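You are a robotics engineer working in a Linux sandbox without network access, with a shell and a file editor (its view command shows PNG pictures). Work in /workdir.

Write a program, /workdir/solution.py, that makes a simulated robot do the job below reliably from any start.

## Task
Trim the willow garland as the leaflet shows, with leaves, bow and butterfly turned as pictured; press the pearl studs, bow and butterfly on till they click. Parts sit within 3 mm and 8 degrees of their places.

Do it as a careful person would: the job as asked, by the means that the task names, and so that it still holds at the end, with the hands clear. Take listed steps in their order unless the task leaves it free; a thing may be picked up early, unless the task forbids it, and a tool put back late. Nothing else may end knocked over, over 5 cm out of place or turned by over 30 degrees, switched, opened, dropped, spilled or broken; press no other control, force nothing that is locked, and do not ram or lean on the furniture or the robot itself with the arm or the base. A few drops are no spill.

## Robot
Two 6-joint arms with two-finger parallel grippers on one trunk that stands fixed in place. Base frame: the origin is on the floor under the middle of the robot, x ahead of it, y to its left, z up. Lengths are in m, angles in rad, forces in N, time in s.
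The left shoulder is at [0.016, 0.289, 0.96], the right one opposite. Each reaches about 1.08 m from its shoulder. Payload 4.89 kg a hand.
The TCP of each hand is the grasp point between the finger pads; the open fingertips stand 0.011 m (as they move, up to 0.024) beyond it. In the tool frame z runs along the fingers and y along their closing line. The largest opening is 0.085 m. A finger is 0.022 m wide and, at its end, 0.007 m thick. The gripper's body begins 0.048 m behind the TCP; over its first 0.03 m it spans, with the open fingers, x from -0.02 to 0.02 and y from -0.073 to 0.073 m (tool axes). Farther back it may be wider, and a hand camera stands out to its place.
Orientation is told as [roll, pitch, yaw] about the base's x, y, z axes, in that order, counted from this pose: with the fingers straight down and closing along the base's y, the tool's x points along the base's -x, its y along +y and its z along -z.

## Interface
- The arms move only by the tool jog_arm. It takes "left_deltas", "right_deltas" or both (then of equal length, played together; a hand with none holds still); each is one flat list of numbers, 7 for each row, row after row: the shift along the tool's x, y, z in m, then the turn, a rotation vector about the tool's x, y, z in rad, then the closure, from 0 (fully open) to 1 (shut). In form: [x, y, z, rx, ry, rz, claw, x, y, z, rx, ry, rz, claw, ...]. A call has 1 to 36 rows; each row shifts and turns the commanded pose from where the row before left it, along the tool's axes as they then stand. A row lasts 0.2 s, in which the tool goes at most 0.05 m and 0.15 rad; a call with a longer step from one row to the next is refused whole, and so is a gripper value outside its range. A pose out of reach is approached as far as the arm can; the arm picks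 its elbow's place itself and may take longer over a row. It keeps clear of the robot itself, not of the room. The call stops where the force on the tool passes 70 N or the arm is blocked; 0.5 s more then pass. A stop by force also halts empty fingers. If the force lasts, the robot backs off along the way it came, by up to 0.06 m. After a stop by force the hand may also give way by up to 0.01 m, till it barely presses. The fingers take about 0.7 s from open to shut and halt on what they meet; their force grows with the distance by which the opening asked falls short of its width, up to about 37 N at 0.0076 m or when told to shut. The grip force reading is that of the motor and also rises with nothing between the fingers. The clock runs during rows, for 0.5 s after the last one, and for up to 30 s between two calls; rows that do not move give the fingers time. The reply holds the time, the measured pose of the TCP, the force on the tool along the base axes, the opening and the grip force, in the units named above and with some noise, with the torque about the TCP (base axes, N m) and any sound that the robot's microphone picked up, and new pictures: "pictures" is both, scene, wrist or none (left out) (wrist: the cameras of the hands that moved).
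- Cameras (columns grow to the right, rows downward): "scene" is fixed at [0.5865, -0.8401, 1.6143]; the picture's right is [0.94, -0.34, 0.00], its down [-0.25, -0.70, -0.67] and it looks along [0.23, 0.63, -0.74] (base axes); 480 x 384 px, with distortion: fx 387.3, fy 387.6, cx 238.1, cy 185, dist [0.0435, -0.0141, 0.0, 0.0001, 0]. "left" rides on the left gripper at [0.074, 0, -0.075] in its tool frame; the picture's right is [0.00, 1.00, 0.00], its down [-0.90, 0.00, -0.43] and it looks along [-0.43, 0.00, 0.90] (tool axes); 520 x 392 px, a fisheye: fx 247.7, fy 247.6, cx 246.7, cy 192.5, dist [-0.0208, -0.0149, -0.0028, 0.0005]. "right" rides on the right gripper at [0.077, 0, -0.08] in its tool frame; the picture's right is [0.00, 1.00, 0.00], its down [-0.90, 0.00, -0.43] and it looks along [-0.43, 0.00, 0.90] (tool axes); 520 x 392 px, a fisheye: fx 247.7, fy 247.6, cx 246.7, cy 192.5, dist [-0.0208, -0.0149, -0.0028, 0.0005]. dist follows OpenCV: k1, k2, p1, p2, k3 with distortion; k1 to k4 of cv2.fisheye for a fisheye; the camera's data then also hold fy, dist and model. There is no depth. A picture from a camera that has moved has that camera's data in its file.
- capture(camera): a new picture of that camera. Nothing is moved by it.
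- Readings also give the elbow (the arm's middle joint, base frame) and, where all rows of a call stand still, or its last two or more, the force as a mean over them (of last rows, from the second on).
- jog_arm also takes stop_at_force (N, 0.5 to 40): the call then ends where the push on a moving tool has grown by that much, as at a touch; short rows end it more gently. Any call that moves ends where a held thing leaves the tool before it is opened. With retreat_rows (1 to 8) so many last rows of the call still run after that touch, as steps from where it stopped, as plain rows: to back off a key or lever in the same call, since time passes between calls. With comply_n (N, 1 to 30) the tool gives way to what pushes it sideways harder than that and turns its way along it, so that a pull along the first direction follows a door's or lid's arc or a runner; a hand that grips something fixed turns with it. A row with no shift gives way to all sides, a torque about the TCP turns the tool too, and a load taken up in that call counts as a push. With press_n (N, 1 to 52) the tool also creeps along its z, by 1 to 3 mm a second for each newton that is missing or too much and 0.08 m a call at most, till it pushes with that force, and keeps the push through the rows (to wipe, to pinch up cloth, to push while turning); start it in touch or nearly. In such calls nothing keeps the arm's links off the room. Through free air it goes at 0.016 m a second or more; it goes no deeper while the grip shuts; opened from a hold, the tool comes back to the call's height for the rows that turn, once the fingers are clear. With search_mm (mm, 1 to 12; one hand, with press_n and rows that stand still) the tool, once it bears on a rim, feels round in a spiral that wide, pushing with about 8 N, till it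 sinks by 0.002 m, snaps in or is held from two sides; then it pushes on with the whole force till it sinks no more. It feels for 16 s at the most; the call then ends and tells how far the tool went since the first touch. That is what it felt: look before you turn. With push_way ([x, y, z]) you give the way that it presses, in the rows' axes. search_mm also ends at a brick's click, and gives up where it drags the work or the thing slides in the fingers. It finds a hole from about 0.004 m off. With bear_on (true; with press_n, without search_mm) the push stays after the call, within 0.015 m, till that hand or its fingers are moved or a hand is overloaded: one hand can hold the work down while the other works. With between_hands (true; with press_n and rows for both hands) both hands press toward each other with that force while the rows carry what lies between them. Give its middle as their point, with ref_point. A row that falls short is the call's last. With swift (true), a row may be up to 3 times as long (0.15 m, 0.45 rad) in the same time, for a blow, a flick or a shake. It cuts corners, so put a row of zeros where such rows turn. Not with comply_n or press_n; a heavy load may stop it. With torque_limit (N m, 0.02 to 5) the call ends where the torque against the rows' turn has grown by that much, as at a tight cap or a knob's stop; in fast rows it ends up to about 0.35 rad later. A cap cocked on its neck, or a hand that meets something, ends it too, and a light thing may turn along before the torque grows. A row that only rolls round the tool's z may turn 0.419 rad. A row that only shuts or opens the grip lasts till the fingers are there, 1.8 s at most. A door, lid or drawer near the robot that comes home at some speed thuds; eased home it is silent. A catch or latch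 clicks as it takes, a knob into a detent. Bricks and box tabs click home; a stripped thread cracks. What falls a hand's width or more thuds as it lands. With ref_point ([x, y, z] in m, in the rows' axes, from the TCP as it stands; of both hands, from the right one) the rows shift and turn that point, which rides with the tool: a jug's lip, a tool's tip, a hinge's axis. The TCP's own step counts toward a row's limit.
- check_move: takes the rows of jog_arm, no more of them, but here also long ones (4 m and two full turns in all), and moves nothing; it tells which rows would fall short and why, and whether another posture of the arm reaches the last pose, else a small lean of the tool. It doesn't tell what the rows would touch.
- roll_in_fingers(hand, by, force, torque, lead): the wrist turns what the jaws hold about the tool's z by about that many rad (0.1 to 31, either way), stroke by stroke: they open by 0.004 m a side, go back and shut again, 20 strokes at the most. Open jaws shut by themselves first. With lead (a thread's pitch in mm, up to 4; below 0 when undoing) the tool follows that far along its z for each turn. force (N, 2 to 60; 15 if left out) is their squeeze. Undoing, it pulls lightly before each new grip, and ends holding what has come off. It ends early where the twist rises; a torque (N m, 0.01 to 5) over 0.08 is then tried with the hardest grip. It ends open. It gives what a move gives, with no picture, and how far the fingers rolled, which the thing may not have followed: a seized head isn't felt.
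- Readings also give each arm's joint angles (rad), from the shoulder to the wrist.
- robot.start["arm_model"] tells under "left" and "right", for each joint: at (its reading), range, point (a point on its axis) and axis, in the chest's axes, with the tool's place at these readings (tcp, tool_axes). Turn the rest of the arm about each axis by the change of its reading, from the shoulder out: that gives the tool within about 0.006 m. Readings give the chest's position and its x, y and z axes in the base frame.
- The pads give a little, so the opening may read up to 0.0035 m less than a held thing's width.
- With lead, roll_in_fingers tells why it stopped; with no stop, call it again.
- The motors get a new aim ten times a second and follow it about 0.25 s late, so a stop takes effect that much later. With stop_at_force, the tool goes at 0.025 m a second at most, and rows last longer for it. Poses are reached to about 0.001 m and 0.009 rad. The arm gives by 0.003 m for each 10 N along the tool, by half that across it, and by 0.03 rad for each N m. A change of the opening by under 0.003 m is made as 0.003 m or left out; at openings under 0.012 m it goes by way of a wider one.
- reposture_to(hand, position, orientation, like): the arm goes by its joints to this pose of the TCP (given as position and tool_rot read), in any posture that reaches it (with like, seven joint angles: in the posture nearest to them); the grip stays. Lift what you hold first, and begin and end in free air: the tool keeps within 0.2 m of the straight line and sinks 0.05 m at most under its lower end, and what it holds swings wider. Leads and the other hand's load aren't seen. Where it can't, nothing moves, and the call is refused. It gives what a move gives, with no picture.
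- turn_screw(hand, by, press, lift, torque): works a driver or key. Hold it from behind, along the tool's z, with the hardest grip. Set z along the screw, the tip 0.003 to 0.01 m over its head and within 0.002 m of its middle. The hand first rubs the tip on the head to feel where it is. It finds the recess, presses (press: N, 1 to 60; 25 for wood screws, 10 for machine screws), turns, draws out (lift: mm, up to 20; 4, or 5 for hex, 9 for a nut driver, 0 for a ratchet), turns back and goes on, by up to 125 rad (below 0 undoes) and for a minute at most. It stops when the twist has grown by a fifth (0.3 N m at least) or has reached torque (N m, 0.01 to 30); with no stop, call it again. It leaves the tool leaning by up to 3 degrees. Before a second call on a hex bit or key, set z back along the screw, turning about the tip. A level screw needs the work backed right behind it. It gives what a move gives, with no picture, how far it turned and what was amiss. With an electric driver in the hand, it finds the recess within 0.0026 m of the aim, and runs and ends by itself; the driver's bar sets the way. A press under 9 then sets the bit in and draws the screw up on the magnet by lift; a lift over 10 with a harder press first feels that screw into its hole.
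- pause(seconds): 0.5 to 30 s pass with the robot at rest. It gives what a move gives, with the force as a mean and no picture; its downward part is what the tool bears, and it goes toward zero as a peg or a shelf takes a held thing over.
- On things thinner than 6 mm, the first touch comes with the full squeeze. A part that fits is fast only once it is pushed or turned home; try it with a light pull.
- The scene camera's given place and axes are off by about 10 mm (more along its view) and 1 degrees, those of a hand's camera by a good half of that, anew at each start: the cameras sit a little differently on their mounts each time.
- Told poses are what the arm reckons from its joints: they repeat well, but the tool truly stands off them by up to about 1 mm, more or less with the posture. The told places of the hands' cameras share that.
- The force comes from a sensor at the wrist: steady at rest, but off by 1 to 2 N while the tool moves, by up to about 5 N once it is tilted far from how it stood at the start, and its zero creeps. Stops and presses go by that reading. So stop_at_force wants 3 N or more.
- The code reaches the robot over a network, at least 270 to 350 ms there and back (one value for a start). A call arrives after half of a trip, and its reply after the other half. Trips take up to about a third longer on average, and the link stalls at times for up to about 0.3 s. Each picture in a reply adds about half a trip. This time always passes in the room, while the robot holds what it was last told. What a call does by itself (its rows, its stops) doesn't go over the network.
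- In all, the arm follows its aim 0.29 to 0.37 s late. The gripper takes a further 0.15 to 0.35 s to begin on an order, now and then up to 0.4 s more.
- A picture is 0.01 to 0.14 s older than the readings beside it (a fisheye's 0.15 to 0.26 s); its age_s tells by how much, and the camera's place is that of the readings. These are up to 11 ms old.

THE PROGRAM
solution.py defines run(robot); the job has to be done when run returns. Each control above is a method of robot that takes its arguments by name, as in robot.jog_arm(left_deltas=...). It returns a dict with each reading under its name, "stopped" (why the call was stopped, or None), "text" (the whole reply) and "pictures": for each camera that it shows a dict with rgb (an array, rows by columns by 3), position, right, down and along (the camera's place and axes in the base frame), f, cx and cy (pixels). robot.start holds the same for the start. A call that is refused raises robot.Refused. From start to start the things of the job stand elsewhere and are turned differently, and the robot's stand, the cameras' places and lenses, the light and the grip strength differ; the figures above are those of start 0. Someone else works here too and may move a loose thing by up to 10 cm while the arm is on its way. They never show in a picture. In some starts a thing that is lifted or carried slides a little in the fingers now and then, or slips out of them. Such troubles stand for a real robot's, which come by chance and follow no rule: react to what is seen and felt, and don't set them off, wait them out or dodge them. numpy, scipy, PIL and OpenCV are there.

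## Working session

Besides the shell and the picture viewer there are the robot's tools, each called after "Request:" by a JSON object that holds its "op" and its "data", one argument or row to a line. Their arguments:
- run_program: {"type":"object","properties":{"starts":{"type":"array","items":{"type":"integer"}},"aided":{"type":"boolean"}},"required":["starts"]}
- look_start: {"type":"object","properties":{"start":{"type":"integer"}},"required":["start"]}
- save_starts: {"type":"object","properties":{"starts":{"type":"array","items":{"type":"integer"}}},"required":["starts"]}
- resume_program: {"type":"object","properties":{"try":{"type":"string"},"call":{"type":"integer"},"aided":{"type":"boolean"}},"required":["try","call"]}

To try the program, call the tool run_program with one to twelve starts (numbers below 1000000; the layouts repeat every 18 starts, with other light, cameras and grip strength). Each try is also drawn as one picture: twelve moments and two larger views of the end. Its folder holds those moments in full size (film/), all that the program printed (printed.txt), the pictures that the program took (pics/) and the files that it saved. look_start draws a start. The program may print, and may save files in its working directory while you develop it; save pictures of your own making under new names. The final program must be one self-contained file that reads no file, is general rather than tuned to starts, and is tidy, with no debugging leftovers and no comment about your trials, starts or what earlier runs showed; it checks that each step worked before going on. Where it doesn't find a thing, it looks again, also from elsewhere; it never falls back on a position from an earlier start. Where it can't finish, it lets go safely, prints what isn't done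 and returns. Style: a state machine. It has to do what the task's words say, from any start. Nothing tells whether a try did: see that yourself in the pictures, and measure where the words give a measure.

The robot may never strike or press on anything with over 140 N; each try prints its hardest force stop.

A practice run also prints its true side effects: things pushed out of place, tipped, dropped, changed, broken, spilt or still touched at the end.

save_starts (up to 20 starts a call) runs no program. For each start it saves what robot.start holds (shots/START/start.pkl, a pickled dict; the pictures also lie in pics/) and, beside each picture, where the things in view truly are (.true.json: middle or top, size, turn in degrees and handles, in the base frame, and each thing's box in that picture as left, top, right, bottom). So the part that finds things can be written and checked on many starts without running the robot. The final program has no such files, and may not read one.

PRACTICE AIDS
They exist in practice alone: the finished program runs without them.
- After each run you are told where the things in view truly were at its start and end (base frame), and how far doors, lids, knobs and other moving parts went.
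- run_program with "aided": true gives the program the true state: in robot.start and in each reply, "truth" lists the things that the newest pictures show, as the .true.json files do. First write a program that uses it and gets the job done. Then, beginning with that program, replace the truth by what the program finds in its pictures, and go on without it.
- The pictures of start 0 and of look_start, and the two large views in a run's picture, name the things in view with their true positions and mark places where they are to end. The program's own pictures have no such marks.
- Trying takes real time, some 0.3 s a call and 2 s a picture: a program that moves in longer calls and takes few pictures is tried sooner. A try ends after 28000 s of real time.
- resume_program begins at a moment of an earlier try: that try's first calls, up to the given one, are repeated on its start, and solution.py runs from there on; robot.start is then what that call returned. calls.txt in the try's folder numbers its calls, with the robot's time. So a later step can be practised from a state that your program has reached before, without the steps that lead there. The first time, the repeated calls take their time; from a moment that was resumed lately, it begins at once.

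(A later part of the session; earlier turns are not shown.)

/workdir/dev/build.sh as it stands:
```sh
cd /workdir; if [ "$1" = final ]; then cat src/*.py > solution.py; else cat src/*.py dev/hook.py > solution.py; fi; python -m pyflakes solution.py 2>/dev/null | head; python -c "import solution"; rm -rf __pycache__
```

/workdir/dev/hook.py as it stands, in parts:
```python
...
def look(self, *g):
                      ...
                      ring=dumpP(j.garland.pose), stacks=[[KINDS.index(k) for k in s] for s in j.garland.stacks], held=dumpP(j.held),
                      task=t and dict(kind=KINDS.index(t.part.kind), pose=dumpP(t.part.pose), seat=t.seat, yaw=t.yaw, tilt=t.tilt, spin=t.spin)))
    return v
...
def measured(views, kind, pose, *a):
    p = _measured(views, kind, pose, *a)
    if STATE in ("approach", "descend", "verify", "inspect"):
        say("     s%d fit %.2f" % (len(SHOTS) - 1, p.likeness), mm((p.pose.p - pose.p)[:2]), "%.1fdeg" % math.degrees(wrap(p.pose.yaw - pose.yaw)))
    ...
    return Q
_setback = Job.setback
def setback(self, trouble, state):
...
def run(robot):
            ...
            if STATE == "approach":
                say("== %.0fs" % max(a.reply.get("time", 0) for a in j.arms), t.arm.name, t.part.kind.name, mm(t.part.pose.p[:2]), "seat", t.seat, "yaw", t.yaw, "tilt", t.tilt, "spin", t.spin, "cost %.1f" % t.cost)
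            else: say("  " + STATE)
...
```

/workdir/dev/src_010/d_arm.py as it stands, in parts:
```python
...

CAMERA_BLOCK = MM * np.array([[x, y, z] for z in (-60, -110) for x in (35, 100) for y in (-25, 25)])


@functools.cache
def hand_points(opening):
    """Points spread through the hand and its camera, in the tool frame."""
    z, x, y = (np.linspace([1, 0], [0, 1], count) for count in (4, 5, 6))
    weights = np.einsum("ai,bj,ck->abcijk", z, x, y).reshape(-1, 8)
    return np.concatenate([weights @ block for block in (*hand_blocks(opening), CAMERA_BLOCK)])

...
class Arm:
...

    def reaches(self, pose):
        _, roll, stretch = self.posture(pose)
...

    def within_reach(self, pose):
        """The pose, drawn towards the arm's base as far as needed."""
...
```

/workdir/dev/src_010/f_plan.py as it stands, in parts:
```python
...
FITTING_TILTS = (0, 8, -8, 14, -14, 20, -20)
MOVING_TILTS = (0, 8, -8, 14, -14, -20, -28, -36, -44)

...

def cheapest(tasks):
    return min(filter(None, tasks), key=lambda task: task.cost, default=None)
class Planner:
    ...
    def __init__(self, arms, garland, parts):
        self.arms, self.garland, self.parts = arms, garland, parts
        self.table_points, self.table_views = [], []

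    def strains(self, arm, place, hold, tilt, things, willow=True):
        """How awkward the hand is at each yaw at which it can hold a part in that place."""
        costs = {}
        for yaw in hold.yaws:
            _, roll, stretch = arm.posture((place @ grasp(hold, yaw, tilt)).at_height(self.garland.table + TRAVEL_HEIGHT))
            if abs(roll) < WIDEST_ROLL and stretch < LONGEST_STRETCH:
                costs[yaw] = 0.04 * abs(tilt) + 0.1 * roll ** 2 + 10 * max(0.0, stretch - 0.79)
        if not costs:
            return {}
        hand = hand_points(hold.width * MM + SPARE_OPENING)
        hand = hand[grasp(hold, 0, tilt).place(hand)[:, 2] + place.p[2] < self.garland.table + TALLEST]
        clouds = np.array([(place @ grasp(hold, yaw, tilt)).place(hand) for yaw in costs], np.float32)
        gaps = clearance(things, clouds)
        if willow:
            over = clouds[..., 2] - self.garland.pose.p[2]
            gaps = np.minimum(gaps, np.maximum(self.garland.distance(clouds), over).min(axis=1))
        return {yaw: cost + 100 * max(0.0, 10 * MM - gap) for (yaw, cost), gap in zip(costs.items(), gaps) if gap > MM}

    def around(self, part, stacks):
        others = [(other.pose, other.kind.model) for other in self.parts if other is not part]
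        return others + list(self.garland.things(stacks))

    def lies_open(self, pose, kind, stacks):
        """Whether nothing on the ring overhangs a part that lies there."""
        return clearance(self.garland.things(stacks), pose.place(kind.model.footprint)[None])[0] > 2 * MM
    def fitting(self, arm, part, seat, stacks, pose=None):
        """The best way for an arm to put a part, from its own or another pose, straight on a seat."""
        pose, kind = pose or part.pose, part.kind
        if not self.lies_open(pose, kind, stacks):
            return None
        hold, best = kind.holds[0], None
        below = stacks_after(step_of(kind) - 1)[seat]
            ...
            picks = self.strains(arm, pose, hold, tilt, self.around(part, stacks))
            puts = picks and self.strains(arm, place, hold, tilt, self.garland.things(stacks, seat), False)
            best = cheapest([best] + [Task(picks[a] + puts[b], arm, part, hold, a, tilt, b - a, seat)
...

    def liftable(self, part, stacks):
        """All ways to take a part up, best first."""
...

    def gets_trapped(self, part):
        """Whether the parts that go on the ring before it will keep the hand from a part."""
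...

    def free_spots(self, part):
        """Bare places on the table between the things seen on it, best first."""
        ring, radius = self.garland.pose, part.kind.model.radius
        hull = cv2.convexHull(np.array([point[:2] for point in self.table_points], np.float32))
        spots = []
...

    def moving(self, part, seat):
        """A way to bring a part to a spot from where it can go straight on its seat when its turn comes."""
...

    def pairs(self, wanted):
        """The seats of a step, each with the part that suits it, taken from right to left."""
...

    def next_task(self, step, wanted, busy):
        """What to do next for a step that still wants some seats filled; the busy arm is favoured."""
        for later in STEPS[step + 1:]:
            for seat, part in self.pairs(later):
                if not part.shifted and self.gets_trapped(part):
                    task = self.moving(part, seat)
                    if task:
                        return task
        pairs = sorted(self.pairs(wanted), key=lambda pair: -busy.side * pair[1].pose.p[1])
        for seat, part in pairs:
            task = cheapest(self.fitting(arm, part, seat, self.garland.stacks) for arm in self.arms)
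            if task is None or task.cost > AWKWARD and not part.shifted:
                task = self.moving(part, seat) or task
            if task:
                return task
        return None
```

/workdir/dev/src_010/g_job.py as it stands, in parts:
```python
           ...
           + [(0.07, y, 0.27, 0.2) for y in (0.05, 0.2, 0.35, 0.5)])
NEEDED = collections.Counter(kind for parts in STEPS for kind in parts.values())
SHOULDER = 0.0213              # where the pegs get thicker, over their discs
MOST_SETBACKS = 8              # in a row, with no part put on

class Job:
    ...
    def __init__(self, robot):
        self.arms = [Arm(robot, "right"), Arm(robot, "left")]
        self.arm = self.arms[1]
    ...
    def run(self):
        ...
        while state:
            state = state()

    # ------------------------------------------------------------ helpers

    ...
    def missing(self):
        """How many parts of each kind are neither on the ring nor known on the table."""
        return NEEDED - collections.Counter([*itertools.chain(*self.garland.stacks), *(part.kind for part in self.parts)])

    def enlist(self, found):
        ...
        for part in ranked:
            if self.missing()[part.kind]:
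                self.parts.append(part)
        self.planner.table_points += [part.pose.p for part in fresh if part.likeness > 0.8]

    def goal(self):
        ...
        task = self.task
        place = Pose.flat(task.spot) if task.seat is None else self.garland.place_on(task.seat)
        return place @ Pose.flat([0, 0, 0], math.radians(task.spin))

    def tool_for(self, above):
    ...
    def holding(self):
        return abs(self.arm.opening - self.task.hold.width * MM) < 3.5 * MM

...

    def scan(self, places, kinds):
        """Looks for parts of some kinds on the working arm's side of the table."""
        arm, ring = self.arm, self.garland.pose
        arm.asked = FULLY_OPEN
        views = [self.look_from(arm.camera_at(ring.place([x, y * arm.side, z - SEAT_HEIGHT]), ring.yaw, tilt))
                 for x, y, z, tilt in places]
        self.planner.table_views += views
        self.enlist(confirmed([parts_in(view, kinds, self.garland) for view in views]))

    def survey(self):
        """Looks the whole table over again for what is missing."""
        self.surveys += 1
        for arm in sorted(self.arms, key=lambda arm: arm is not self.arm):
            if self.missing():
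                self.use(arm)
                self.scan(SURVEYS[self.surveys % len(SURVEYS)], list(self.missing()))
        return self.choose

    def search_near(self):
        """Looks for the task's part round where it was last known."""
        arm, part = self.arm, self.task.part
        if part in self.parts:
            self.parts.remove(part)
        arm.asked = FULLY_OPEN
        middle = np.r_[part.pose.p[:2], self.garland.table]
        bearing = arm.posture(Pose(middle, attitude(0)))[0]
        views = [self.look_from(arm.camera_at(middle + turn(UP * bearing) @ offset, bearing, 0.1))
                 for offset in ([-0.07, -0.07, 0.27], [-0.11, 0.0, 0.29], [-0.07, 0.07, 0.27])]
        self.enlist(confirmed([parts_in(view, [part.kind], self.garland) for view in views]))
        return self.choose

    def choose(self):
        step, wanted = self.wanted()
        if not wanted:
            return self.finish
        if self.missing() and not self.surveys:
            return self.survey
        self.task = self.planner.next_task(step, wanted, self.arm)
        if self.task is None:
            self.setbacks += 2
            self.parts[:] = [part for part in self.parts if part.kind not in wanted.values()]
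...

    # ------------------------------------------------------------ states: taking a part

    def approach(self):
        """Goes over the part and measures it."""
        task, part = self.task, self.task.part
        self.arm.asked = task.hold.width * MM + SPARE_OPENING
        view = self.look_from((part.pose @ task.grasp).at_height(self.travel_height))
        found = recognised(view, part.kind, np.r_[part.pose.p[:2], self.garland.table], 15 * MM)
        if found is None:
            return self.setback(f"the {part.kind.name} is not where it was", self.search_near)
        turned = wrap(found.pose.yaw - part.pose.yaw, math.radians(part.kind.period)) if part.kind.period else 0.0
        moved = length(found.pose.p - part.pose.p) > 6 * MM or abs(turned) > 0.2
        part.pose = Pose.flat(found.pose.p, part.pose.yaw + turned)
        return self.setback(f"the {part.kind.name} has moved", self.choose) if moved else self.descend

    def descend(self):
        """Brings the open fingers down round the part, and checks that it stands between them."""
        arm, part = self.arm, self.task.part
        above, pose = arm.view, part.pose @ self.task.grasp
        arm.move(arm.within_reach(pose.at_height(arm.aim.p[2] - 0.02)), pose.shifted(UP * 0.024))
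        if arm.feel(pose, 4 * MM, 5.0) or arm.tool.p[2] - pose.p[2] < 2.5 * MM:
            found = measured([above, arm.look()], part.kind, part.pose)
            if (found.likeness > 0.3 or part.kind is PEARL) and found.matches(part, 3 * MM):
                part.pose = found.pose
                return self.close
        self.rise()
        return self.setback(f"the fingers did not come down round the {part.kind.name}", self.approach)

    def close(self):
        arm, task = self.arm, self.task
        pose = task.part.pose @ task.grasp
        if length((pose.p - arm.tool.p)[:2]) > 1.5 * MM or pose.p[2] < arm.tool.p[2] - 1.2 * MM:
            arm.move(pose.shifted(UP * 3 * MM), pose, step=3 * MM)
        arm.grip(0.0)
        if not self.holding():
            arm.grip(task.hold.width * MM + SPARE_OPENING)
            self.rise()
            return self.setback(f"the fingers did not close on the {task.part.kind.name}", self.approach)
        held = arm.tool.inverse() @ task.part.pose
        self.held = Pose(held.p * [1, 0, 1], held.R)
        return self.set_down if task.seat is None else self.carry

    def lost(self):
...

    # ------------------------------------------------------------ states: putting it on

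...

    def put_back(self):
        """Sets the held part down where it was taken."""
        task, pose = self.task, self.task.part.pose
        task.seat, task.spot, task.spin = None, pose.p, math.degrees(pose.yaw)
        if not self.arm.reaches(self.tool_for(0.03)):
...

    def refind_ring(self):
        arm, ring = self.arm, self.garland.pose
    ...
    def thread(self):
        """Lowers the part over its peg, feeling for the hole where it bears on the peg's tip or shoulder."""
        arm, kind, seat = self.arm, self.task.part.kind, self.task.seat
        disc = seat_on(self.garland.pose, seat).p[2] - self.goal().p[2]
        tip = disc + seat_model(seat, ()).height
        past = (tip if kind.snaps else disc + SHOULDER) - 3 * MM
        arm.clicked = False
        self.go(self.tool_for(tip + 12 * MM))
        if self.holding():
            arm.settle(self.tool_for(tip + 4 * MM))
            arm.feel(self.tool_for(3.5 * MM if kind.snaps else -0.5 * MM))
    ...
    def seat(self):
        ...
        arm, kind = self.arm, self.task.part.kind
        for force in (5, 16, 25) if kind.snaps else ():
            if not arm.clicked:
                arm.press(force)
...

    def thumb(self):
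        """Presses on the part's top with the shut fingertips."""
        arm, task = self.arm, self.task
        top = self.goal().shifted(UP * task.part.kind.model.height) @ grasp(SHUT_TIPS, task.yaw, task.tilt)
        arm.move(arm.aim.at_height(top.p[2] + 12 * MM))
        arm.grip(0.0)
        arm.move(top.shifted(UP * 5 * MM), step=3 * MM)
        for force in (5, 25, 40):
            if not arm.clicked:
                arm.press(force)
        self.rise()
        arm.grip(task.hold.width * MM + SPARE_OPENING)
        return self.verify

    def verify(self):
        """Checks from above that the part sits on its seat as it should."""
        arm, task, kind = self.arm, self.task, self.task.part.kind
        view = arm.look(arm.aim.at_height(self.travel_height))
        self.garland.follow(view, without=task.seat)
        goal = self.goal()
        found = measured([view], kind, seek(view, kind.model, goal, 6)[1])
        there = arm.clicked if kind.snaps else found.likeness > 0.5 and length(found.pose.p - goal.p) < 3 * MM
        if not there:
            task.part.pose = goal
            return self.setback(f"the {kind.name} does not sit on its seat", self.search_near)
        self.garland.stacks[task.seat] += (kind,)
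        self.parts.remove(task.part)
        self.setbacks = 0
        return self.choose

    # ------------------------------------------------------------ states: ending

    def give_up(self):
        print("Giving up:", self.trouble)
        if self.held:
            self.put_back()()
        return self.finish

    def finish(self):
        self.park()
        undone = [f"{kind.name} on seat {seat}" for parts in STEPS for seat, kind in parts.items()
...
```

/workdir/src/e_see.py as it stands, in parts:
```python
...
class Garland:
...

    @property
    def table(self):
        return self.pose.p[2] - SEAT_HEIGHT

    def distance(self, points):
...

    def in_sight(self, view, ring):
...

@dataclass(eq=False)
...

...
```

```bash
cd /workdir; python - <<'E'
exec(open('dev/ed.py').read())
f='src/d_arm.py'
sub(f,'''CAMERA_BLOCK = MM * np.array([[x, y, z] for z in (-60, -110) for x in (35, 100) for y in (-25, 25)])
''','''CAMERA_BLOCK = MM * np.array([[x, y, z] for z in (-60, -110) for x in (35, 100) for y in (-25, 25)])
WRIST_BLOCK = MM * np.array([[x, y, z] for z, half in ((-90, 38), (-280, 62)) for x in (-half, half) for y in (-half, half)])
''')
sub(f,'''"""Points spread through the hand and its camera, in the tool frame."""''','''"""Points spread through the hand, its camera and the wrist, in the tool frame."""''')
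sub(f,'(*hand_blocks(opening), CAMERA_BLOCK)','(*hand_blocks(opening), CAMERA_BLOCK, WRIST_BLOCK)')
cut(f,'    def reaches(self, pose):','    def within_reach','''    def strain(self, pose):
        """How awkward a pose is for the arm; infinite if it is out of reach."""
        bearing, roll, stretch = self.posture(pose)
        sideways = abs(pose.R[:, 2] @ heading(bearing + math.pi / 2))
        if abs(roll) > WIDEST_ROLL or stretch > LONGEST_STRETCH or sideways > 0.85:
            return math.inf
        return 2.3 * math.acos(min(1.0, -pose.R[2, 2])) + 0.1 * roll ** 2 + 10 * max(0.0, stretch - 0.79)

    def reaches(self, pose):
        return self.strain(pose) < math.inf

''')

f='src/e_see.py'
sub(f,'''    part = measured([view], kind, pose)
    clear =''','''    part = measured([view], kind, pose)
    if kind.period:
        part.pose = Pose.flat(part.pose.p, near.yaw + wrap(part.pose.yaw - near.yaw, math.radians(kind.period)))
    clear =''')
sub(f,'''"""The upright part of that kind that a view shows within slack of a pose, turned anyhow; or None."""''',
'''"""The upright part that a view shows within slack of a pose, with the yaw nearest to the pose's; or None."""''')
sub(f,'''    def matches(self, other, slack=6 * MM):''','''    @property
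    def sort(self):
        """Its kind when it stands upright."""
        return self.kind.upright or self.kind

    def matches(self, other, slack=6 * MM):''')

f='src/f_plan.py'
sub(f,'MOVING_TILTS = (0, 8, -8, 14, -14, -20, -28, -36, -44)','MOVING_TILTS = (0, 8, -8, 14, -14, 20, -20, 28, -28, -36, -44)\nRIGHTING_TILTS = (14, 20, 28)')
cut(f,'@dataclass\nclass Task:','def cheapest','''@dataclass
class Task:
    """One arm takes one part to a seat, or else to a spot on the table."""
    cost: float
    arm: Arm
    part: Part
    hold: Hold
    yaw: int                   # of the hand against the part
    tilt: int
    spin: int = 0              # of the part against its seat or spot
    seat: int = None
    spot: np.ndarray = None
    topple: int = 0            # by which the part is turned over on the way to its spot

    @property
    def grasp(self):
        return grasp(self.hold, self.yaw, self.tilt)

    @property
    def resting(self):
        """The part's pose on its spot; one that is turned over stands on its edge."""
        R = turn(UP * math.radians(self.spin)) @ turn(math.radians(self.topple) * heading(math.radians(self.yaw + 90)))
        lowest = min((layer.corners @ R[2]).min() for layer in self.part.kind.model.layers)
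        return Pose(self.spot - UP * lowest, R)


''')
cut(f,'        self.table_points, self.table_views = [], []','    def around(','''        self.table_points, self.table_views = [], []
        self.misses = []       # poses of the hand at which a grasp has failed

    def strains(self, arm, place, hold, tilt, things, yaws=None, willow=True):
        """How awkward the hand is at each yaw at which it can hold a part in that place."""
        table, poses, costs = self.garland.table, {}, {}
        for yaw in yaws or hold.yaws:
            pose = place @ grasp(hold, yaw, tilt)
            cost = arm.strain(pose.at_height(table + TRAVEL_HEIGHT))
            if cost < math.inf:
                missed = sum(length(pose.twist_to(miss) / [1, 1, 1, 50, 50, 50]) < 0.01 for miss in self.misses)
                poses[yaw], costs[yaw] = pose, cost + 0.7 * missed
        if not costs:
            return {}
        hand = hand_points(hold.width * MM + SPARE_OPENING)
        clouds = np.array([pose.place(hand) for pose in poses.values()], np.float32)
        clouds = clouds[:, clouds[..., 2].min(axis=0) < table + TALLEST + 0.03 * (place.lean > 0.01)]
        if not clouds.size:
            return costs
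        gaps = np.where(clouds[..., 2].min(axis=1) > table - MM, clearance(things, clouds), 0.0)
        if willow:
            over = clouds[..., 2] - self.garland.pose.p[2]
            gaps = np.minimum(gaps, np.maximum(self.garland.distance(clouds), over).min(axis=1))
        return {yaw: cost + 100 * max(0.0, 10 * MM - gap) for (yaw, cost), gap in zip(costs.items(), gaps) if gap > MM}

''')
sub(f,'table + TALLEST + 0.03 * (place.lean > 0.01)]','table + TALLEST]')
sub(f,'''        pose, kind = pose or part.pose, part.kind
        if not self.lies_open(pose, kind, stacks):
            return None
''','''        if part.views and not pose:
            return None
        pose, kind = pose or part.pose, part.kind
        if not self.lies_open(pose, kind, stacks):
            return None
''')
sub(f,'self.garland.things(stacks, seat), False)','self.garland.things(stacks, seat), willow=False)')
cut(f,'    def liftable(','    def gets_trapped','''    def adjusting(self, part, seat):
        """The best way to take hold of a part that is on its peg already, and to turn it as it should be."""
        kind, place = part.kind, self.garland.place_on(seat)
        hold, period = kind.holds[0], kind.period or 360
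        spin = period * round(math.degrees(part.pose.yaw - place.yaw) / period)
        tasks = []
        for arm, tilt in itertools.product(self.arms, FITTING_TILTS):
            picks, puts = (self.strains(arm, pose, hold, tilt, self.garland.things(self.garland.stacks, seat), willow=False)
                           for pose in (part.pose, place @ Pose.flat([0, 0, 0], math.radians(spin))))
            tasks += [Task(picks[yaw] + puts[yaw], arm, part, hold, yaw, tilt, spin, seat) for yaw in picks if yaw in puts]
        return cheapest(tasks)

    def liftable(self, part, pose, holds, tilts):
        """The ways to take a part up from a pose, best first."""
        things = self.around(part, self.garland.stacks)
        return sorted((Task(cost + (not hold.firm), arm, part, hold, yaw, tilt)
                       for arm in self.arms for hold in holds for tilt in tilts if abs(tilt) <= hold.steepest
                       for yaw, cost in self.strains(arm, pose, hold, tilt, things).items()),
                      key=lambda task: task.cost)

    def overturnable(self, part, pose):
        """The ways to take a fallen part from a pose so that the hand can then turn it over, best first."""
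        tilts = [tilt for tilt in RIGHTING_TILTS if part.kind.topple - tilt <= 80]
        return self.liftable(part, pose, part.kind.holds[:1], tilts)

    def righting(self, part):
        """A way to take a fallen part up and turn it over on a free spot."""
        things = self.around(part, self.garland.stacks)
        spots = list(itertools.islice(self.free_spots(part, 0.02), 10))
        for pick, lift in itertools.product(self.overturnable(part, part.pose)[:4], (0.0, 0.012, 0.024)):
            tasks = [dataclasses.replace(pick, spin=spin, spot=spot + UP * lift, topple=part.kind.topple)
                     for spot in spots for spin in range(0, 360, 20)]
            for task in tasks:
                task.cost = self.strains(task.arm, task.resting, task.hold, task.tilt, things, [task.yaw]).get(task.yaw, math.inf)
            if tasks and cheapest(tasks).cost < math.inf:
                return cheapest(tasks)
        return None

''')
sub(f,'''    def free_spots(self, part):
        """Bare places on the table between the things seen on it, best first."""
        ring, radius = self.garland.pose, part.kind.model.radius
''','''    def free_spots(self, part, spare=0.0):
        """Bare places on the table between the things seen on it, best first."""
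        ring, radius = self.garland.pose, part.kind.model.radius + spare
''')
cut(f,'    def moving(','    def pairs(','''    def moving(self, part, seat=None):
        """A way to bring a part to a spot from where it can be righted, or go on its seat when its turn comes."""
        def onward(pose):
            if part.kind.upright:
                return cheapest(self.overturnable(part, pose))
            return cheapest(self.fitting(arm, part, seat, stacks_after(step_of(part.kind)), pose) for arm in self.arms)

        things = self.around(part, self.garland.stacks)
        picks = self.liftable(part, part.pose, part.kind.holds, MOVING_TILTS)[:3]
        for spot, pick in itertools.product(itertools.islice(self.free_spots(part), 15), picks):
            puts = self.strains(pick.arm, Pose.flat(spot), pick.hold, pick.tilt, things, range(0, 360, 20))
            tasks = []
            for yaw in sorted(puts, key=puts.get)[:8 if part.kind.upright else 4]:
                then = onward(Pose.flat(spot, math.radians(yaw - pick.yaw)))
                if then:
                    tasks.append(dataclasses.replace(pick, cost=0.3 * puts[yaw] + then.cost, spin=yaw - pick.yaw, spot=spot))
            if tasks:
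                return cheapest(tasks)
        return None

''')
cut(f,'    def next_task(',None,'''    def next_task(self, step, wanted, busy):
        """What to do next for a step that still wants some seats filled; the busy arm is favoured."""
        for part, seat in itertools.product(self.parts, wanted):
            if part.kind is wanted[seat] and self.garland.bears(part.pose, seat):
                return self.adjusting(part, seat)
        for part in self.parts:
            task = part.kind.upright and (self.righting(part) or self.moving(part))
            if task:
                return task
        waiting = [pair for later in STEPS[step + 1:] for pair in self.pairs(later)]
        for seat, part in waiting:
            task = not part.shifted and self.gets_trapped(part) and self.moving(part, seat)
            if task:
                return task
        pairs = sorted(self.pairs(wanted), key=lambda pair: -busy.side * pair[1].pose.p[1])
        for seat, part in pairs:
            task = cheapest(self.fitting(arm, part, seat, self.garland.stacks) for arm in self.arms)
            if task is None or task.cost > AWKWARD and not part.shifted:
                task = self.moving(part, seat) or task
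            if task:
                return task
        for seat, neighbour in waiting:
            in_the_way = any(length(neighbour.pose.p - part.pose.p) < 0.1 for _, part in pairs)
            task = in_the_way and not neighbour.shifted and self.moving(neighbour, seat)
            if task:
                return task
        return None
''')
f='src/e_see.py'
sub(f,'''    def in_sight(self, view, ring):''','''    def bears(self, pose, seat):
        """Whether a part in that pose is on a seat's peg."""
        offset = pose.p - self.place_on(seat).p
        return length(offset[:2]) < 4 * MM and offset[2] > -5 * MM and pose.lean < 0.35

    def in_sight(self, view, ring):''')

f='src/g_job.py'
sub(f,'MOST_SETBACKS = 8 ','EMPTY = 2 * MM                 # the opening under which shut fingers have nothing in them\nMOST_SETBACKS = 12')
cut(f,'        self.arms = [Arm(robot','    # ------------------------------------------------------------ helpers','''        self.refusal = robot.Refused
        self.arms = [Arm(robot, "right"), Arm(robot, "left")]
        self.arm = self.arms[1]
        self.garland, self.parts = Garland(), []
        self.planner = Planner(self.arms, self.garland, self.parts)
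        self.seat_heights = {}
        self.rest_height = max(arm.tool.p[2] for arm in self.arms)
        self.task = self.held = self.trouble = None
        self.setbacks = self.surveys = 0
        self.thumbed = set()

    def step(self, state):
        """Runs a state; after a refused call, the job is wound up."""
        try:
            return state()
        except self.refusal as refusal:
            self.trouble = f"a call was refused ({refusal})"
            return self.report if state in (self.give_up, self.finish) else self.give_up

    def run(self):
        state = self.find_ring
        while state:
            state = self.step(state)

''')
sub(f,"*(part.kind for part in self.parts)])","*(part.sort for part in self.parts)])")
sub(f,"            if self.missing()[part.kind]:","            if self.missing()[part.sort]:")
sub(f,"for part in fresh if part.likeness > 0.8]","for part in fresh if part.likeness > 0.8 and not part.views]")
sub(f,'''        place = Pose.flat(task.spot) if task.seat is None else self.garland.place_on(task.seat)
        return place @ Pose.flat([0, 0, 0], math.radians(task.spin))
''','''        if task.seat is None:
            return task.resting
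        return self.garland.place_on(task.seat) @ Pose.flat([0, 0, 0], math.radians(task.spin))

    def on_peg(self, height):
        """A height over the disc of the task's seat, counted from the goal instead."""
        return self.garland.pose.p[2] + height - self.goal().p[2]

    def peg_tip(self):
        return self.on_peg(seat_model(self.task.seat, ()).height)

    def threaded(self):
        """Whether the held part may be on its peg, so that raising it would lift the ring."""
        return (self.task.seat is not None and self.height() < self.peg_tip()
                and length(((self.arm.tool @ self.held).p - self.goal().p)[:2]) < 10 * MM)
''')
sub(f,'self.task.hold.width * MM) < 3.5 * MM','self.task.hold.width * MM) < 2.5 * MM')
cut(f,'    def scan(self','    # ------------------------------------------------------------ states: taking','''    def scan(self, places, kinds):
        """Looks for upright parts of some kinds on the working arm's side of the table; returns the views."""
        arm, ring = self.arm, self.garland.pose
        arm.asked = FULLY_OPEN
        views = [self.look_from(arm.camera_at(ring.place([x, y * arm.side, z - SEAT_HEIGHT]), ring.yaw, tilt))
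                 for x, y, z, tilt in places]
        self.planner.table_views += views
        self.enlist(confirmed([parts_in(view, kinds, self.garland) for view in views]))
        return views

    def seek_out(self, views, kind):
        """Enlists the missing parts of a kind that some views show, however they lie."""
        found = sought(views, kind, self.garland, self.parts, self.missing()[kind])
        self.enlist(found)
        return found

    def survey(self):
        """Looks the whole table over again for what is missing."""
        self.surveys += 1
        for arm in sorted(self.arms, key=lambda arm: arm is not self.arm):
            if self.missing():
                self.use(arm)
                views = self.scan(SURVEYS[self.surveys % len(SURVEYS)], [] if self.task else list(self.missing()))
                for kind in self.missing():
                    self.seek_out(views, kind)
        return self.choose

    def search_near(self):
        """Looks for the task's part round where it was last known."""
        arm, part = self.arm, self.task.part
        if part in self.parts:
            self.parts.remove(part)
        arm.asked = FULLY_OPEN
        middle = np.r_[part.pose.p[:2], self.garland.table]
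        bearing = arm.posture(Pose(middle, attitude(0)))[0]
        views = [self.look_from(arm.camera_at(middle + turn(UP * bearing) @ offset, bearing, 0.1))
                 for offset in SEARCH_VIEWS]
        self.garland.follow(max(views, key=lambda view: len(self.garland.in_sight(view, self.garland.pose))))
        for found in self.seek_out(views, part.sort):
            found.shifted = part.shifted and not found.views
        return self.survey if self.missing()[part.sort] else self.choose

    def choose(self):
        step, wanted = self.wanted()
        if not wanted:
            return self.finish
        if self.missing() and not self.surveys:
            return self.survey
        task = self.planner.next_task(step, wanted, self.arm)
        if task is None:
            self.setbacks += 3
            self.parts[:] = [part for part in self.parts if part.sort not in wanted.values()]
            names = " or ".join(dict.fromkeys(kind.name for kind in wanted.values()))
            return self.setback(f"no {names} was found within reach", self.survey)
        self.task = task
        self.use(task.arm)
        self.arm.clicked = False
        return self.judge if task.seat is not None and task.part.views else self.approach

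''')
sub(f,"NEEDED = ","# Camera places from which one part is sought: ahead of where it was, beside it, and over the table.\nSEARCH_VIEWS = ((-0.06, -0.08, 0.25), (-0.13, 0.0, 0.26), (-0.06, 0.08, 0.25), (0.0, 0.0, 0.24))\nNEEDED = ")
cut(f,'    def approach(self):','    # ------------------------------------------------------------ states: putting','''    def approach(self):
        """Goes over the part and measures it."""
        task, part = self.task, self.task.part
        self.arm.asked = min(task.hold.width * MM + SPARE_OPENING, FULLY_OPEN)
        view = self.look_from((part.pose @ task.grasp).at_height(self.travel_height))
        if part.views:
            found = measured([view], part.kind, part.pose)
            found = found if found.likeness > 0.45 else None
        else:
            found = recognised(view, part.kind, part.pose, 15 * MM, part.kind.like_enough - 0.05)
        if found is None:
            return self.setback(f"the {part.kind.name} is not where it was", self.search_near)
        moved = length(part.pose.twist_to(found.pose) * [1, 1, 1, 0, 0, 0.03]) > 7 * MM
        part.pose = found.pose
        return self.setback(f"the {part.kind.name} has moved", self.choose) if moved else self.descend

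    def descend(self):
        """Brings the open fingers down round the part, and checks that it stands between them."""
        arm, part = self.arm, self.task.part
        above, pose = arm.view, part.pose @ self.task.grasp
        before = pose.shifted(0.024 * part.pose.R[:, 2])
        arm.move(arm.within_reach(before.at_height(max(before.p[2], arm.aim.p[2] - 0.02))), before)
        if arm.feel(pose, 4 * MM, 5.0) or arm.tool.p[2] - pose.p[2] < 2.5 * MM:
            found = measured([above, arm.look()], part.kind, part.pose)
            if (found.likeness > 0.3 or not part.kind.shows_in_shade) and found.matches(part, 3 * MM):
                part.pose = found.pose
                return self.close
        return self.missed("did not come down round")

    def missed(self, how):
        self.planner.misses.append(self.task.part.pose @ self.task.grasp)
        self.rise()
        return self.setback(f"the fingers {how} the {self.task.part.kind.name}", self.search_near)

    def close(self):
        arm, task = self.arm, self.task
        pose = task.part.pose @ task.grasp
        if length((pose.p - arm.tool.p)[:2]) > 1.5 * MM or pose.p[2] < arm.tool.p[2] - 1.2 * MM:
            arm.move(pose.shifted(UP * 3 * MM), pose, step=3 * MM)
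        arm.grip(0.0)
        if not self.holding():
            arm.grip(task.hold.width * MM + SPARE_OPENING)
            return self.missed("did not close on")
        held = arm.tool.inverse() @ task.part.pose
        self.held = Pose(held.p * [1, 0, 1], held.R)
        return self.set_down if task.seat is None else self.carry

    def lost(self):
        """The part has left the pads: it has fallen, or it is caught somewhere in the hand."""
        part, threaded, caught = self.task.part, self.threaded(), self.arm.opening > EMPTY
        if caught and not threaded:
            return self.setback(f"the {part.kind.name} has shifted off the pads", self.put_back)
        part.pose = self.arm.tool @ self.held
        if caught:
            self.let_go()
        self.held = None
        self.rise()
        return self.setback(f"the {part.kind.name} slipped out",
                            self.thumb if threaded and part.kind.snaps else self.search_near)

    def put_back(self):
        """Sets the held part down where it was taken."""
        task, pose = self.task, self.task.part.pose
        if task.seat is not None:
            task.seat, task.spot, task.spin = None, pose.p, math.degrees(pose.yaw)
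        if not self.holding() or not self.arm.reaches(self.tool_for(0.03)):
            self.held = task.grasp.inverse()
        return self.set_down

    def set_down(self):
        """Puts the held part on its spot on the table."""
        arm, part = self.arm, self.task.part
        arrived = self.go(self.tool_for(15 * MM))
        if arrived and arm.opening > EMPTY:
            arm.feel(self.tool_for(-1.5 * MM))
        if not arrived or arm.opening < EMPTY:
            return self.lost
        sure = self.holding() and not self.setbacks
        part.pose, part.shifted = self.goal(), True
        self.let_go()
        self.rise()
        if part.views:
            return self.setback(f"the {part.kind.name} had to be set straight", self.search_near)
        return self.choose if sure else self.search_near

''')
cut(f,'    def put_back(self):\n        """Sets the held part down where it was taken."""\n        task, pose = self.task, self.task.part.pose\n        task.seat, task.spot','    def refind_ring','')
sub(f,'''        arm, kind, seat = self.arm, self.task.part.kind, self.task.seat
        disc = seat_on(self.garland.pose, seat).p[2] - self.goal().p[2]
        tip = disc + seat_model(seat, ()).height
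        past = (tip if kind.snaps else disc + SHOULDER) - 3 * MM
        arm.clicked = False
        self.go(self.tool_for(tip + 12 * MM))
        if self.holding():
''','''        arm, kind, tip = self.arm, self.task.part.kind, self.peg_tip()
        past = (tip if kind.snaps else self.on_peg(SHOULDER)) - 3 * MM
        if not self.go(self.tool_for(tip + 12 * MM)):
            return self.lost
        if self.holding():
''')
sub(f,'for force in (5, 16, 25) if kind.snaps else ():\n            if not arm.clicked:','for force in (5, 16, 25, 32) if kind.snaps else ():\n            if self.holding() and not arm.clicked:')
cut(f,'    def thumb(self):',None,'''    def thumb(self):
        """Presses on the part's top with the shut fingertips; hard only on one that is there to be snapped on."""
        arm, task, kind = self.arm, self.task, self.task.part.kind
        top = self.goal().shifted(UP * kind.model.height) @ grasp(SHUT_TIPS, task.yaw, task.tilt)
        self.rise()
        arm.grip(0.0)
        self.go(top.shifted(UP * (self.peg_tip() + 5 * MM)))
        arm.press(5)
        if arm.tool.p[2] > top.p[2] - 2 * MM:
            self.thumbed.add((task.seat, kind))
            for force in (25, 40) if kind.snaps else ():
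                if not arm.clicked:
                    arm.press(force)
        self.rise()
        arm.grip(task.hold.width * MM + SPARE_OPENING)
        return self.verify

    def verify(self):
        """Checks from above that the part is on its seat."""
        arm, task, part = self.arm, self.task, self.task.part
        view = arm.look(arm.aim.at_height(self.travel_height))
        self.garland.follow(view, without=task.seat)
        part.pose = self.goal()
        found = recognised(view, part.kind, part.pose, 4 * MM, 0.5)
        if found and found.matches(part, 3 * MM):
            part.pose = found.pose
        elif not arm.clicked:
            return self.setback(f"the {part.kind.name} was not seen on its seat", self.search_near)
        return self.judge

    def judge(self):
        """Decides what a part that is on its peg still needs."""
        task, kind = self.task, self.task.part.kind
        off = self.goal().twist_to(task.part.pose)
        if kind.pointed and abs(off[5]) > math.radians(4 if self.setbacks < 4 else 7):
            return self.setback(f"the {kind.name} is turned wrongly", self.align)
        if (off[2] > 3 * MM or kind.snaps) and not self.arm.clicked and (task.seat, kind) not in self.thumbed:
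            return self.setback(f"the {kind.name} is not home", self.thumb)
        self.garland.stacks[task.seat] += (kind,)
        self.parts.remove(task.part)
        self.setbacks = 0
        return self.choose

    def align(self):
        """Takes hold of the part on its peg again and turns it."""
        arm, task = self.arm, self.task
        pose = task.part.pose @ task.grasp
        arm.asked = task.hold.width * MM + SPARE_OPENING
        self.go(pose.shifted(UP * 0.024))
        if arm.feel(pose, 4 * MM, 5.0) or arm.tool.p[2] - pose.p[2] < 2.5 * MM:
            arm.grip(0.0)
            if self.holding():
                arm.move(Pose(task.part.pose.p, self.goal().R) @ task.grasp, torque_limit=0.3)
            self.let_go()
        return self.verify

    # ------------------------------------------------------------ states: ending

    def give_up(self):
        """Lets go of what is held: on its peg if it is there, or else on the table."""
        print("Giving up:", self.trouble)
        if self.held and not self.threaded():
            self.put_back()
            if self.go(self.tool_for(15 * MM)):
                self.arm.feel(self.tool_for(-1.5 * MM))
        if self.held:
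            self.let_go()
        return self.finish

    def finish(self):
        self.park()
        return self.report

    def report(self):
        undone = [f"{kind.name} on seat {seat}" for parts in STEPS for seat, kind in parts.items()
                  if kind not in self.garland.stacks[seat]]
        print("Not done: " + ", ".join(undone) if undone else "The garland is trimmed.")


def run(robot):
    Job(robot).run()
''')
f='dev/hook.py'
sub(f,'KINDS.index(t.part.kind)','(KINDS+FALLEN).index(t.part.kind)')
sub(f,'"spin", t.spin,','"spin", t.spin, "topple %d" % t.topple if t.topple else "",')
sub(f,'''_setback = Job.setback''','''_sought = sought
def sought(views, kind, g, *a):
    t0 = time.process_time(); F = _sought(views, kind, g, *a)
    say("     s%d-%d sought" % (len(SHOTS) - len(views), len(SHOTS) - 1), *['[%s %.2f %s z%.0f lean%.0f yaw%.0f]' % (p.kind.name, p.likeness, mm(p.pose.p[:2]), 1000 * (p.pose.p[2] - g.table), math.degrees(p.pose.lean), math.degrees(p.pose.yaw)) for p in F], "%.0fs" % (time.process_time() - t0))
    return F
_setback = Job.setback''')
sub(f,'            state = state()\n','            state = SCENARIO(j, state) if "SCENARIO" in globals() else j.step(state)\n')
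sub(f,'if STATE in ("approach", "descend", "verify", "inspect"):','if STATE in ("approach", "descend", "verify"):')
E
cat dev/build.sh; sh dev/par.sh dev/t17.py; cat dev/par.sh
```

```text
cd /workdir; if [ "$1" = final ]; then cat src/*.py > solution.py; else cat src/*.py dev/hook.py > solution.py; fi; python -m pyflakes solution.py 2>/dev/null | head; python -c "import solution"; rm -rf __pycache__
1 found [4, 2, 2, 2, 2, 1, 1, 6] 0s
   l3 l1 r5 r7 r6 l2 l2 l1 l3 r6 r5 r7 r6 r5 [r pear t20 1.01,-0.17>0.87,-0.23] r7 l2 l3 l1 l4 [r butt t20 1.04,-0.31>0.90,-0.29] r0t14 1s
2 found [4, 2, 2, 2, 2, 1, 1, 6] 0s
   r1t14 [r leaf t20 1.05,-0.46>0.89,-0.29] r7t8 r5 l3 l2 r6 r6 r5t8 r7t8 l3 l1t8 l2 l1t8 l2 l3 [r pear t-36 1.08,-0.30>0.90,-0.31] r6 r5 r7t8 r0t14 l4 1s
3 found [4, 2, 2, 2, 2, 1, 1, 6] 0s
   l3 l1 r7 r5 r6 l2 l2 l1 l3 r7t8 r5 [r yell t20 1.02,-0.30>0.92,-0.40] r6 r6 r7t8 r5 l3 l2 l1 l4 r0t8 4s
4 found [4, 2, 2, 2, 2, 1, 1, 6] 0s
   l3 r1 r5 r7 r6 l2 l2 r1 [r purp t20 1.04,-0.41>0.79,-0.38] r7 r5 r6 l3 l2 l1 l3 r7t14 r6 r5 r0 l4 2s
5 found [4, 2, 2, 2, 2, 1, 1, 6] 0s
   r1t8 r7 r5 l3 l2 r6t8 r5 r7 r6 l2 r1 l3 l2 l1t8 l3 r7t14 r5 r6 [r butt t20 1.05,-0.33>0.91,-0.41] r0 l4 1s
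6 found [4, 2, 2, 2, 2, 1, 1, 6] 0s
   [l yell t0 0.80,0.15>0.74,0.20] l1 l3 r5 r7 r6t14 l2 l3 l2 l1 r6 r5 r7t8 r5 r6 r7t8 r3 l1 l2 l4 r0t8 3s
7 found [4, 2, 2, 2, 2, 1, 1, 7] 0s
   [r purp t0 0.81,-0.17>0.79,-0.23] r7 r5 l1 r3 r6 l2 l1 l2 r3 r5 r6t8 r7 r7t14 r6 r5 r3 l1 l2 l4 r0t8 2s
8 found [4, 2, 2, 2, 2, 1, 1, 6] 0s
   l1 l3 r5 r7 r6 l2 l2 l1 l3 r7 [r yell t28 1.07,-0.37>0.88,-0.27] r5 r6 r5 r6 r7t8 r3 l1 l2 l4 r0t8 3s
9 found [4, 2, 2, 2, 2, 1, 1, 6] 0s
   l1 l3 r5 r7 r6 l2 l1 l2 r3 [r pink t14 1.02,-0.34>0.95,-0.35] r5 r6 [r purp t14 1.00,-0.22>0.91,-0.35] r7 r5 r6 r7t8 l1 l3 l2 l4 r0t8 1s
12 found [4, 2, 2, 2, 2, 1, 1, 6] 0s
   r3 [r leaf t28 1.08,-0.48>0.81,-0.32] r5 r7 r1 r6 l2 l3 l2t8 r1 [r purp t14 1.02,-0.39>0.81,-0.32] r6 r5 r7 r6 r5 r3 r7t8 l2 l1 l4 r0t8 3s
13 found [4, 2, 2, 2, 2, 1, 1, 9] 0s
   [r yell t0 0.87,-0.16>0.79,-0.23] r7 r5 l1 r3 r6t14 l2 l2 l1 l3 r6 r5 r7 r7t14 r6 r5 r3 l2 l1 l4 [r butt t0 0.95,-0.34>0.88,-0.35] r0t8 4s
15 found [4, 2, 2, 2, 2, 1, 1, 6] 0s
   [r yell t0 0.88,-0.20>0.85,-0.28] r5 r7t8 l3 r1t14 r6 l2 l1t8 l2 l3 r7t8 [r pink t14 1.02,-0.38>0.91,-0.37] r5 r6 [r pear t28 1.08,-0.29>0.90,-0.31] r7t8 r6 r5 l1t8 l3 l2 l4 [r butt t14 1.00,-0.50>0.91,-0.45] r0t14 5s
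export OMP_NUM_THREADS=1; (python $1 1 2 3 4 5 6 > /tmp/a.txt 2>&1 &  python $1 7 8 9 12 13 15 > /tmp/b.txt 2>&1; wait); cat /tmp/a.txt /tmp/b.txt
```

```bash
cd /workdir; cat > dev/scen1.py <<'E'


import random
TESTS, NOW = None, None
def SCENARIO(j, state):
    global TESTS, NOW, RNG
    name = state.__name__
    if TESTS is None:
        RNG = random.Random(int(abs(j.arms[0].tool.p[0] * 1e5)) + int(j.arms[0].view.rgb.sum()) % 1000)
        rest = [("flip", YELLOW), ("flip", LEAF), ("flip", FRILL), ("ring", LEAF), ("ring", PINK), ("ring", FRILL), ("ring", BUTTERFLY), ("ring", BOW), ("ring", PURPLE), ("ring", PEARL)]
        RNG.shuffle(rest)
        TESTS = [("table", PEARL), ("ring", PEARL)] + rest[:6]
    if name == "give_up" and NOW:
        say("@@ FAILED", NOW[0], NOW[1].name, j.trouble)
        if j.held: j.let_go()
        j.parts[:] = [p for p in j.parts if not p.views]
        for k, n in j.missing().items(): NEEDED[k] -= n
        j.setbacks = 0; NOW = None
        return j.choose
    if name == "survey" and NOW and j.surveys >= 1:
        j.surveys = 0; j.trouble = "not found"; return j.give_up
    if name == "choose":
        strays = [p for p in j.parts if p.views]
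        if strays:
            p = strays[0]
            if any(j.garland.bears(p.pose, s) for s in range(8)): j.trouble = "on a peg"; return j.give_up
            t = (j.planner.righting(p) or j.planner.moving(p)) if p.kind.upright else j.planner.moving(p, next(s for st in STEPS for s in st if st[s] is p.kind))
            if not t: j.trouble = "no plan"; return j.give_up
            j.task = t; j.use(t.arm); return j.approach
        if NOW and j.missing(): return j.survey
        if NOW: say("@@ OK", NOW[0], NOW[1].name)
        j.setbacks = 0; NOW = None; j.surveys = 0
        while TESTS:
            how, kind = TESTS.pop(0)
            P = [p for p in j.parts if p.kind is kind]; RNG.shuffle(P); t = None
            for p in P:
                if how == "flip":
                    q = Part(dataclasses.replace(kind, topple=108, holds=(kind.holds[1],) if kind is YELLOW else kind.holds if kind is LEAF else (Hold(76, 1.0, range(0, 360, 20)),)), p.pose)
                    j.parts.remove(p); t = j.planner.righting(q); j.parts.append(p)
                    if t: t.part = p
                else:
                    t = cheapest(j.planner.liftable(p, p.pose, kind.holds[:1], (0, 8)))
                    if t: t.spot = p.pose.p
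                if t: break
            if t:
                NOW = [how, kind, True]; say("@@ TEST", how, kind.name); j.task = t; j.use(t.arm); return j.approach
        return j.finish
    if name == "set_down" and NOW and NOW[2]:
        NOW[2] = False; arm = j.arm
        if NOW[0] == "flip":
            j.setbacks = 1; return j.set_down()
        if NOW[0] == "table": spot = next(j.planner.free_spots(j.task.part))
        else:
            a = RNG.uniform(0, 2 * math.pi); spot = j.garland.pose.p + (RING_RADIUS + RNG.uniform(-0.025, 0.025)) * heading(a)
        b = arm.posture(Pose(spot, attitude(0)))[0]
        j.go(arm.within_reach(Pose(np.r_[spot[:2], j.travel_height], attitude(b, 0.3 if NOW[0] == "table" else 0.0))))
        arm.grip(arm.opening + 0.02); arm.grip(0.0)
        return j.lost
    return j.step(state)
E
sh dev/build.sh; cat dev/scen1.py >> solution.py; python -m pyflakes solution.py
```

```text
python3.13: No module named pyflakes
```

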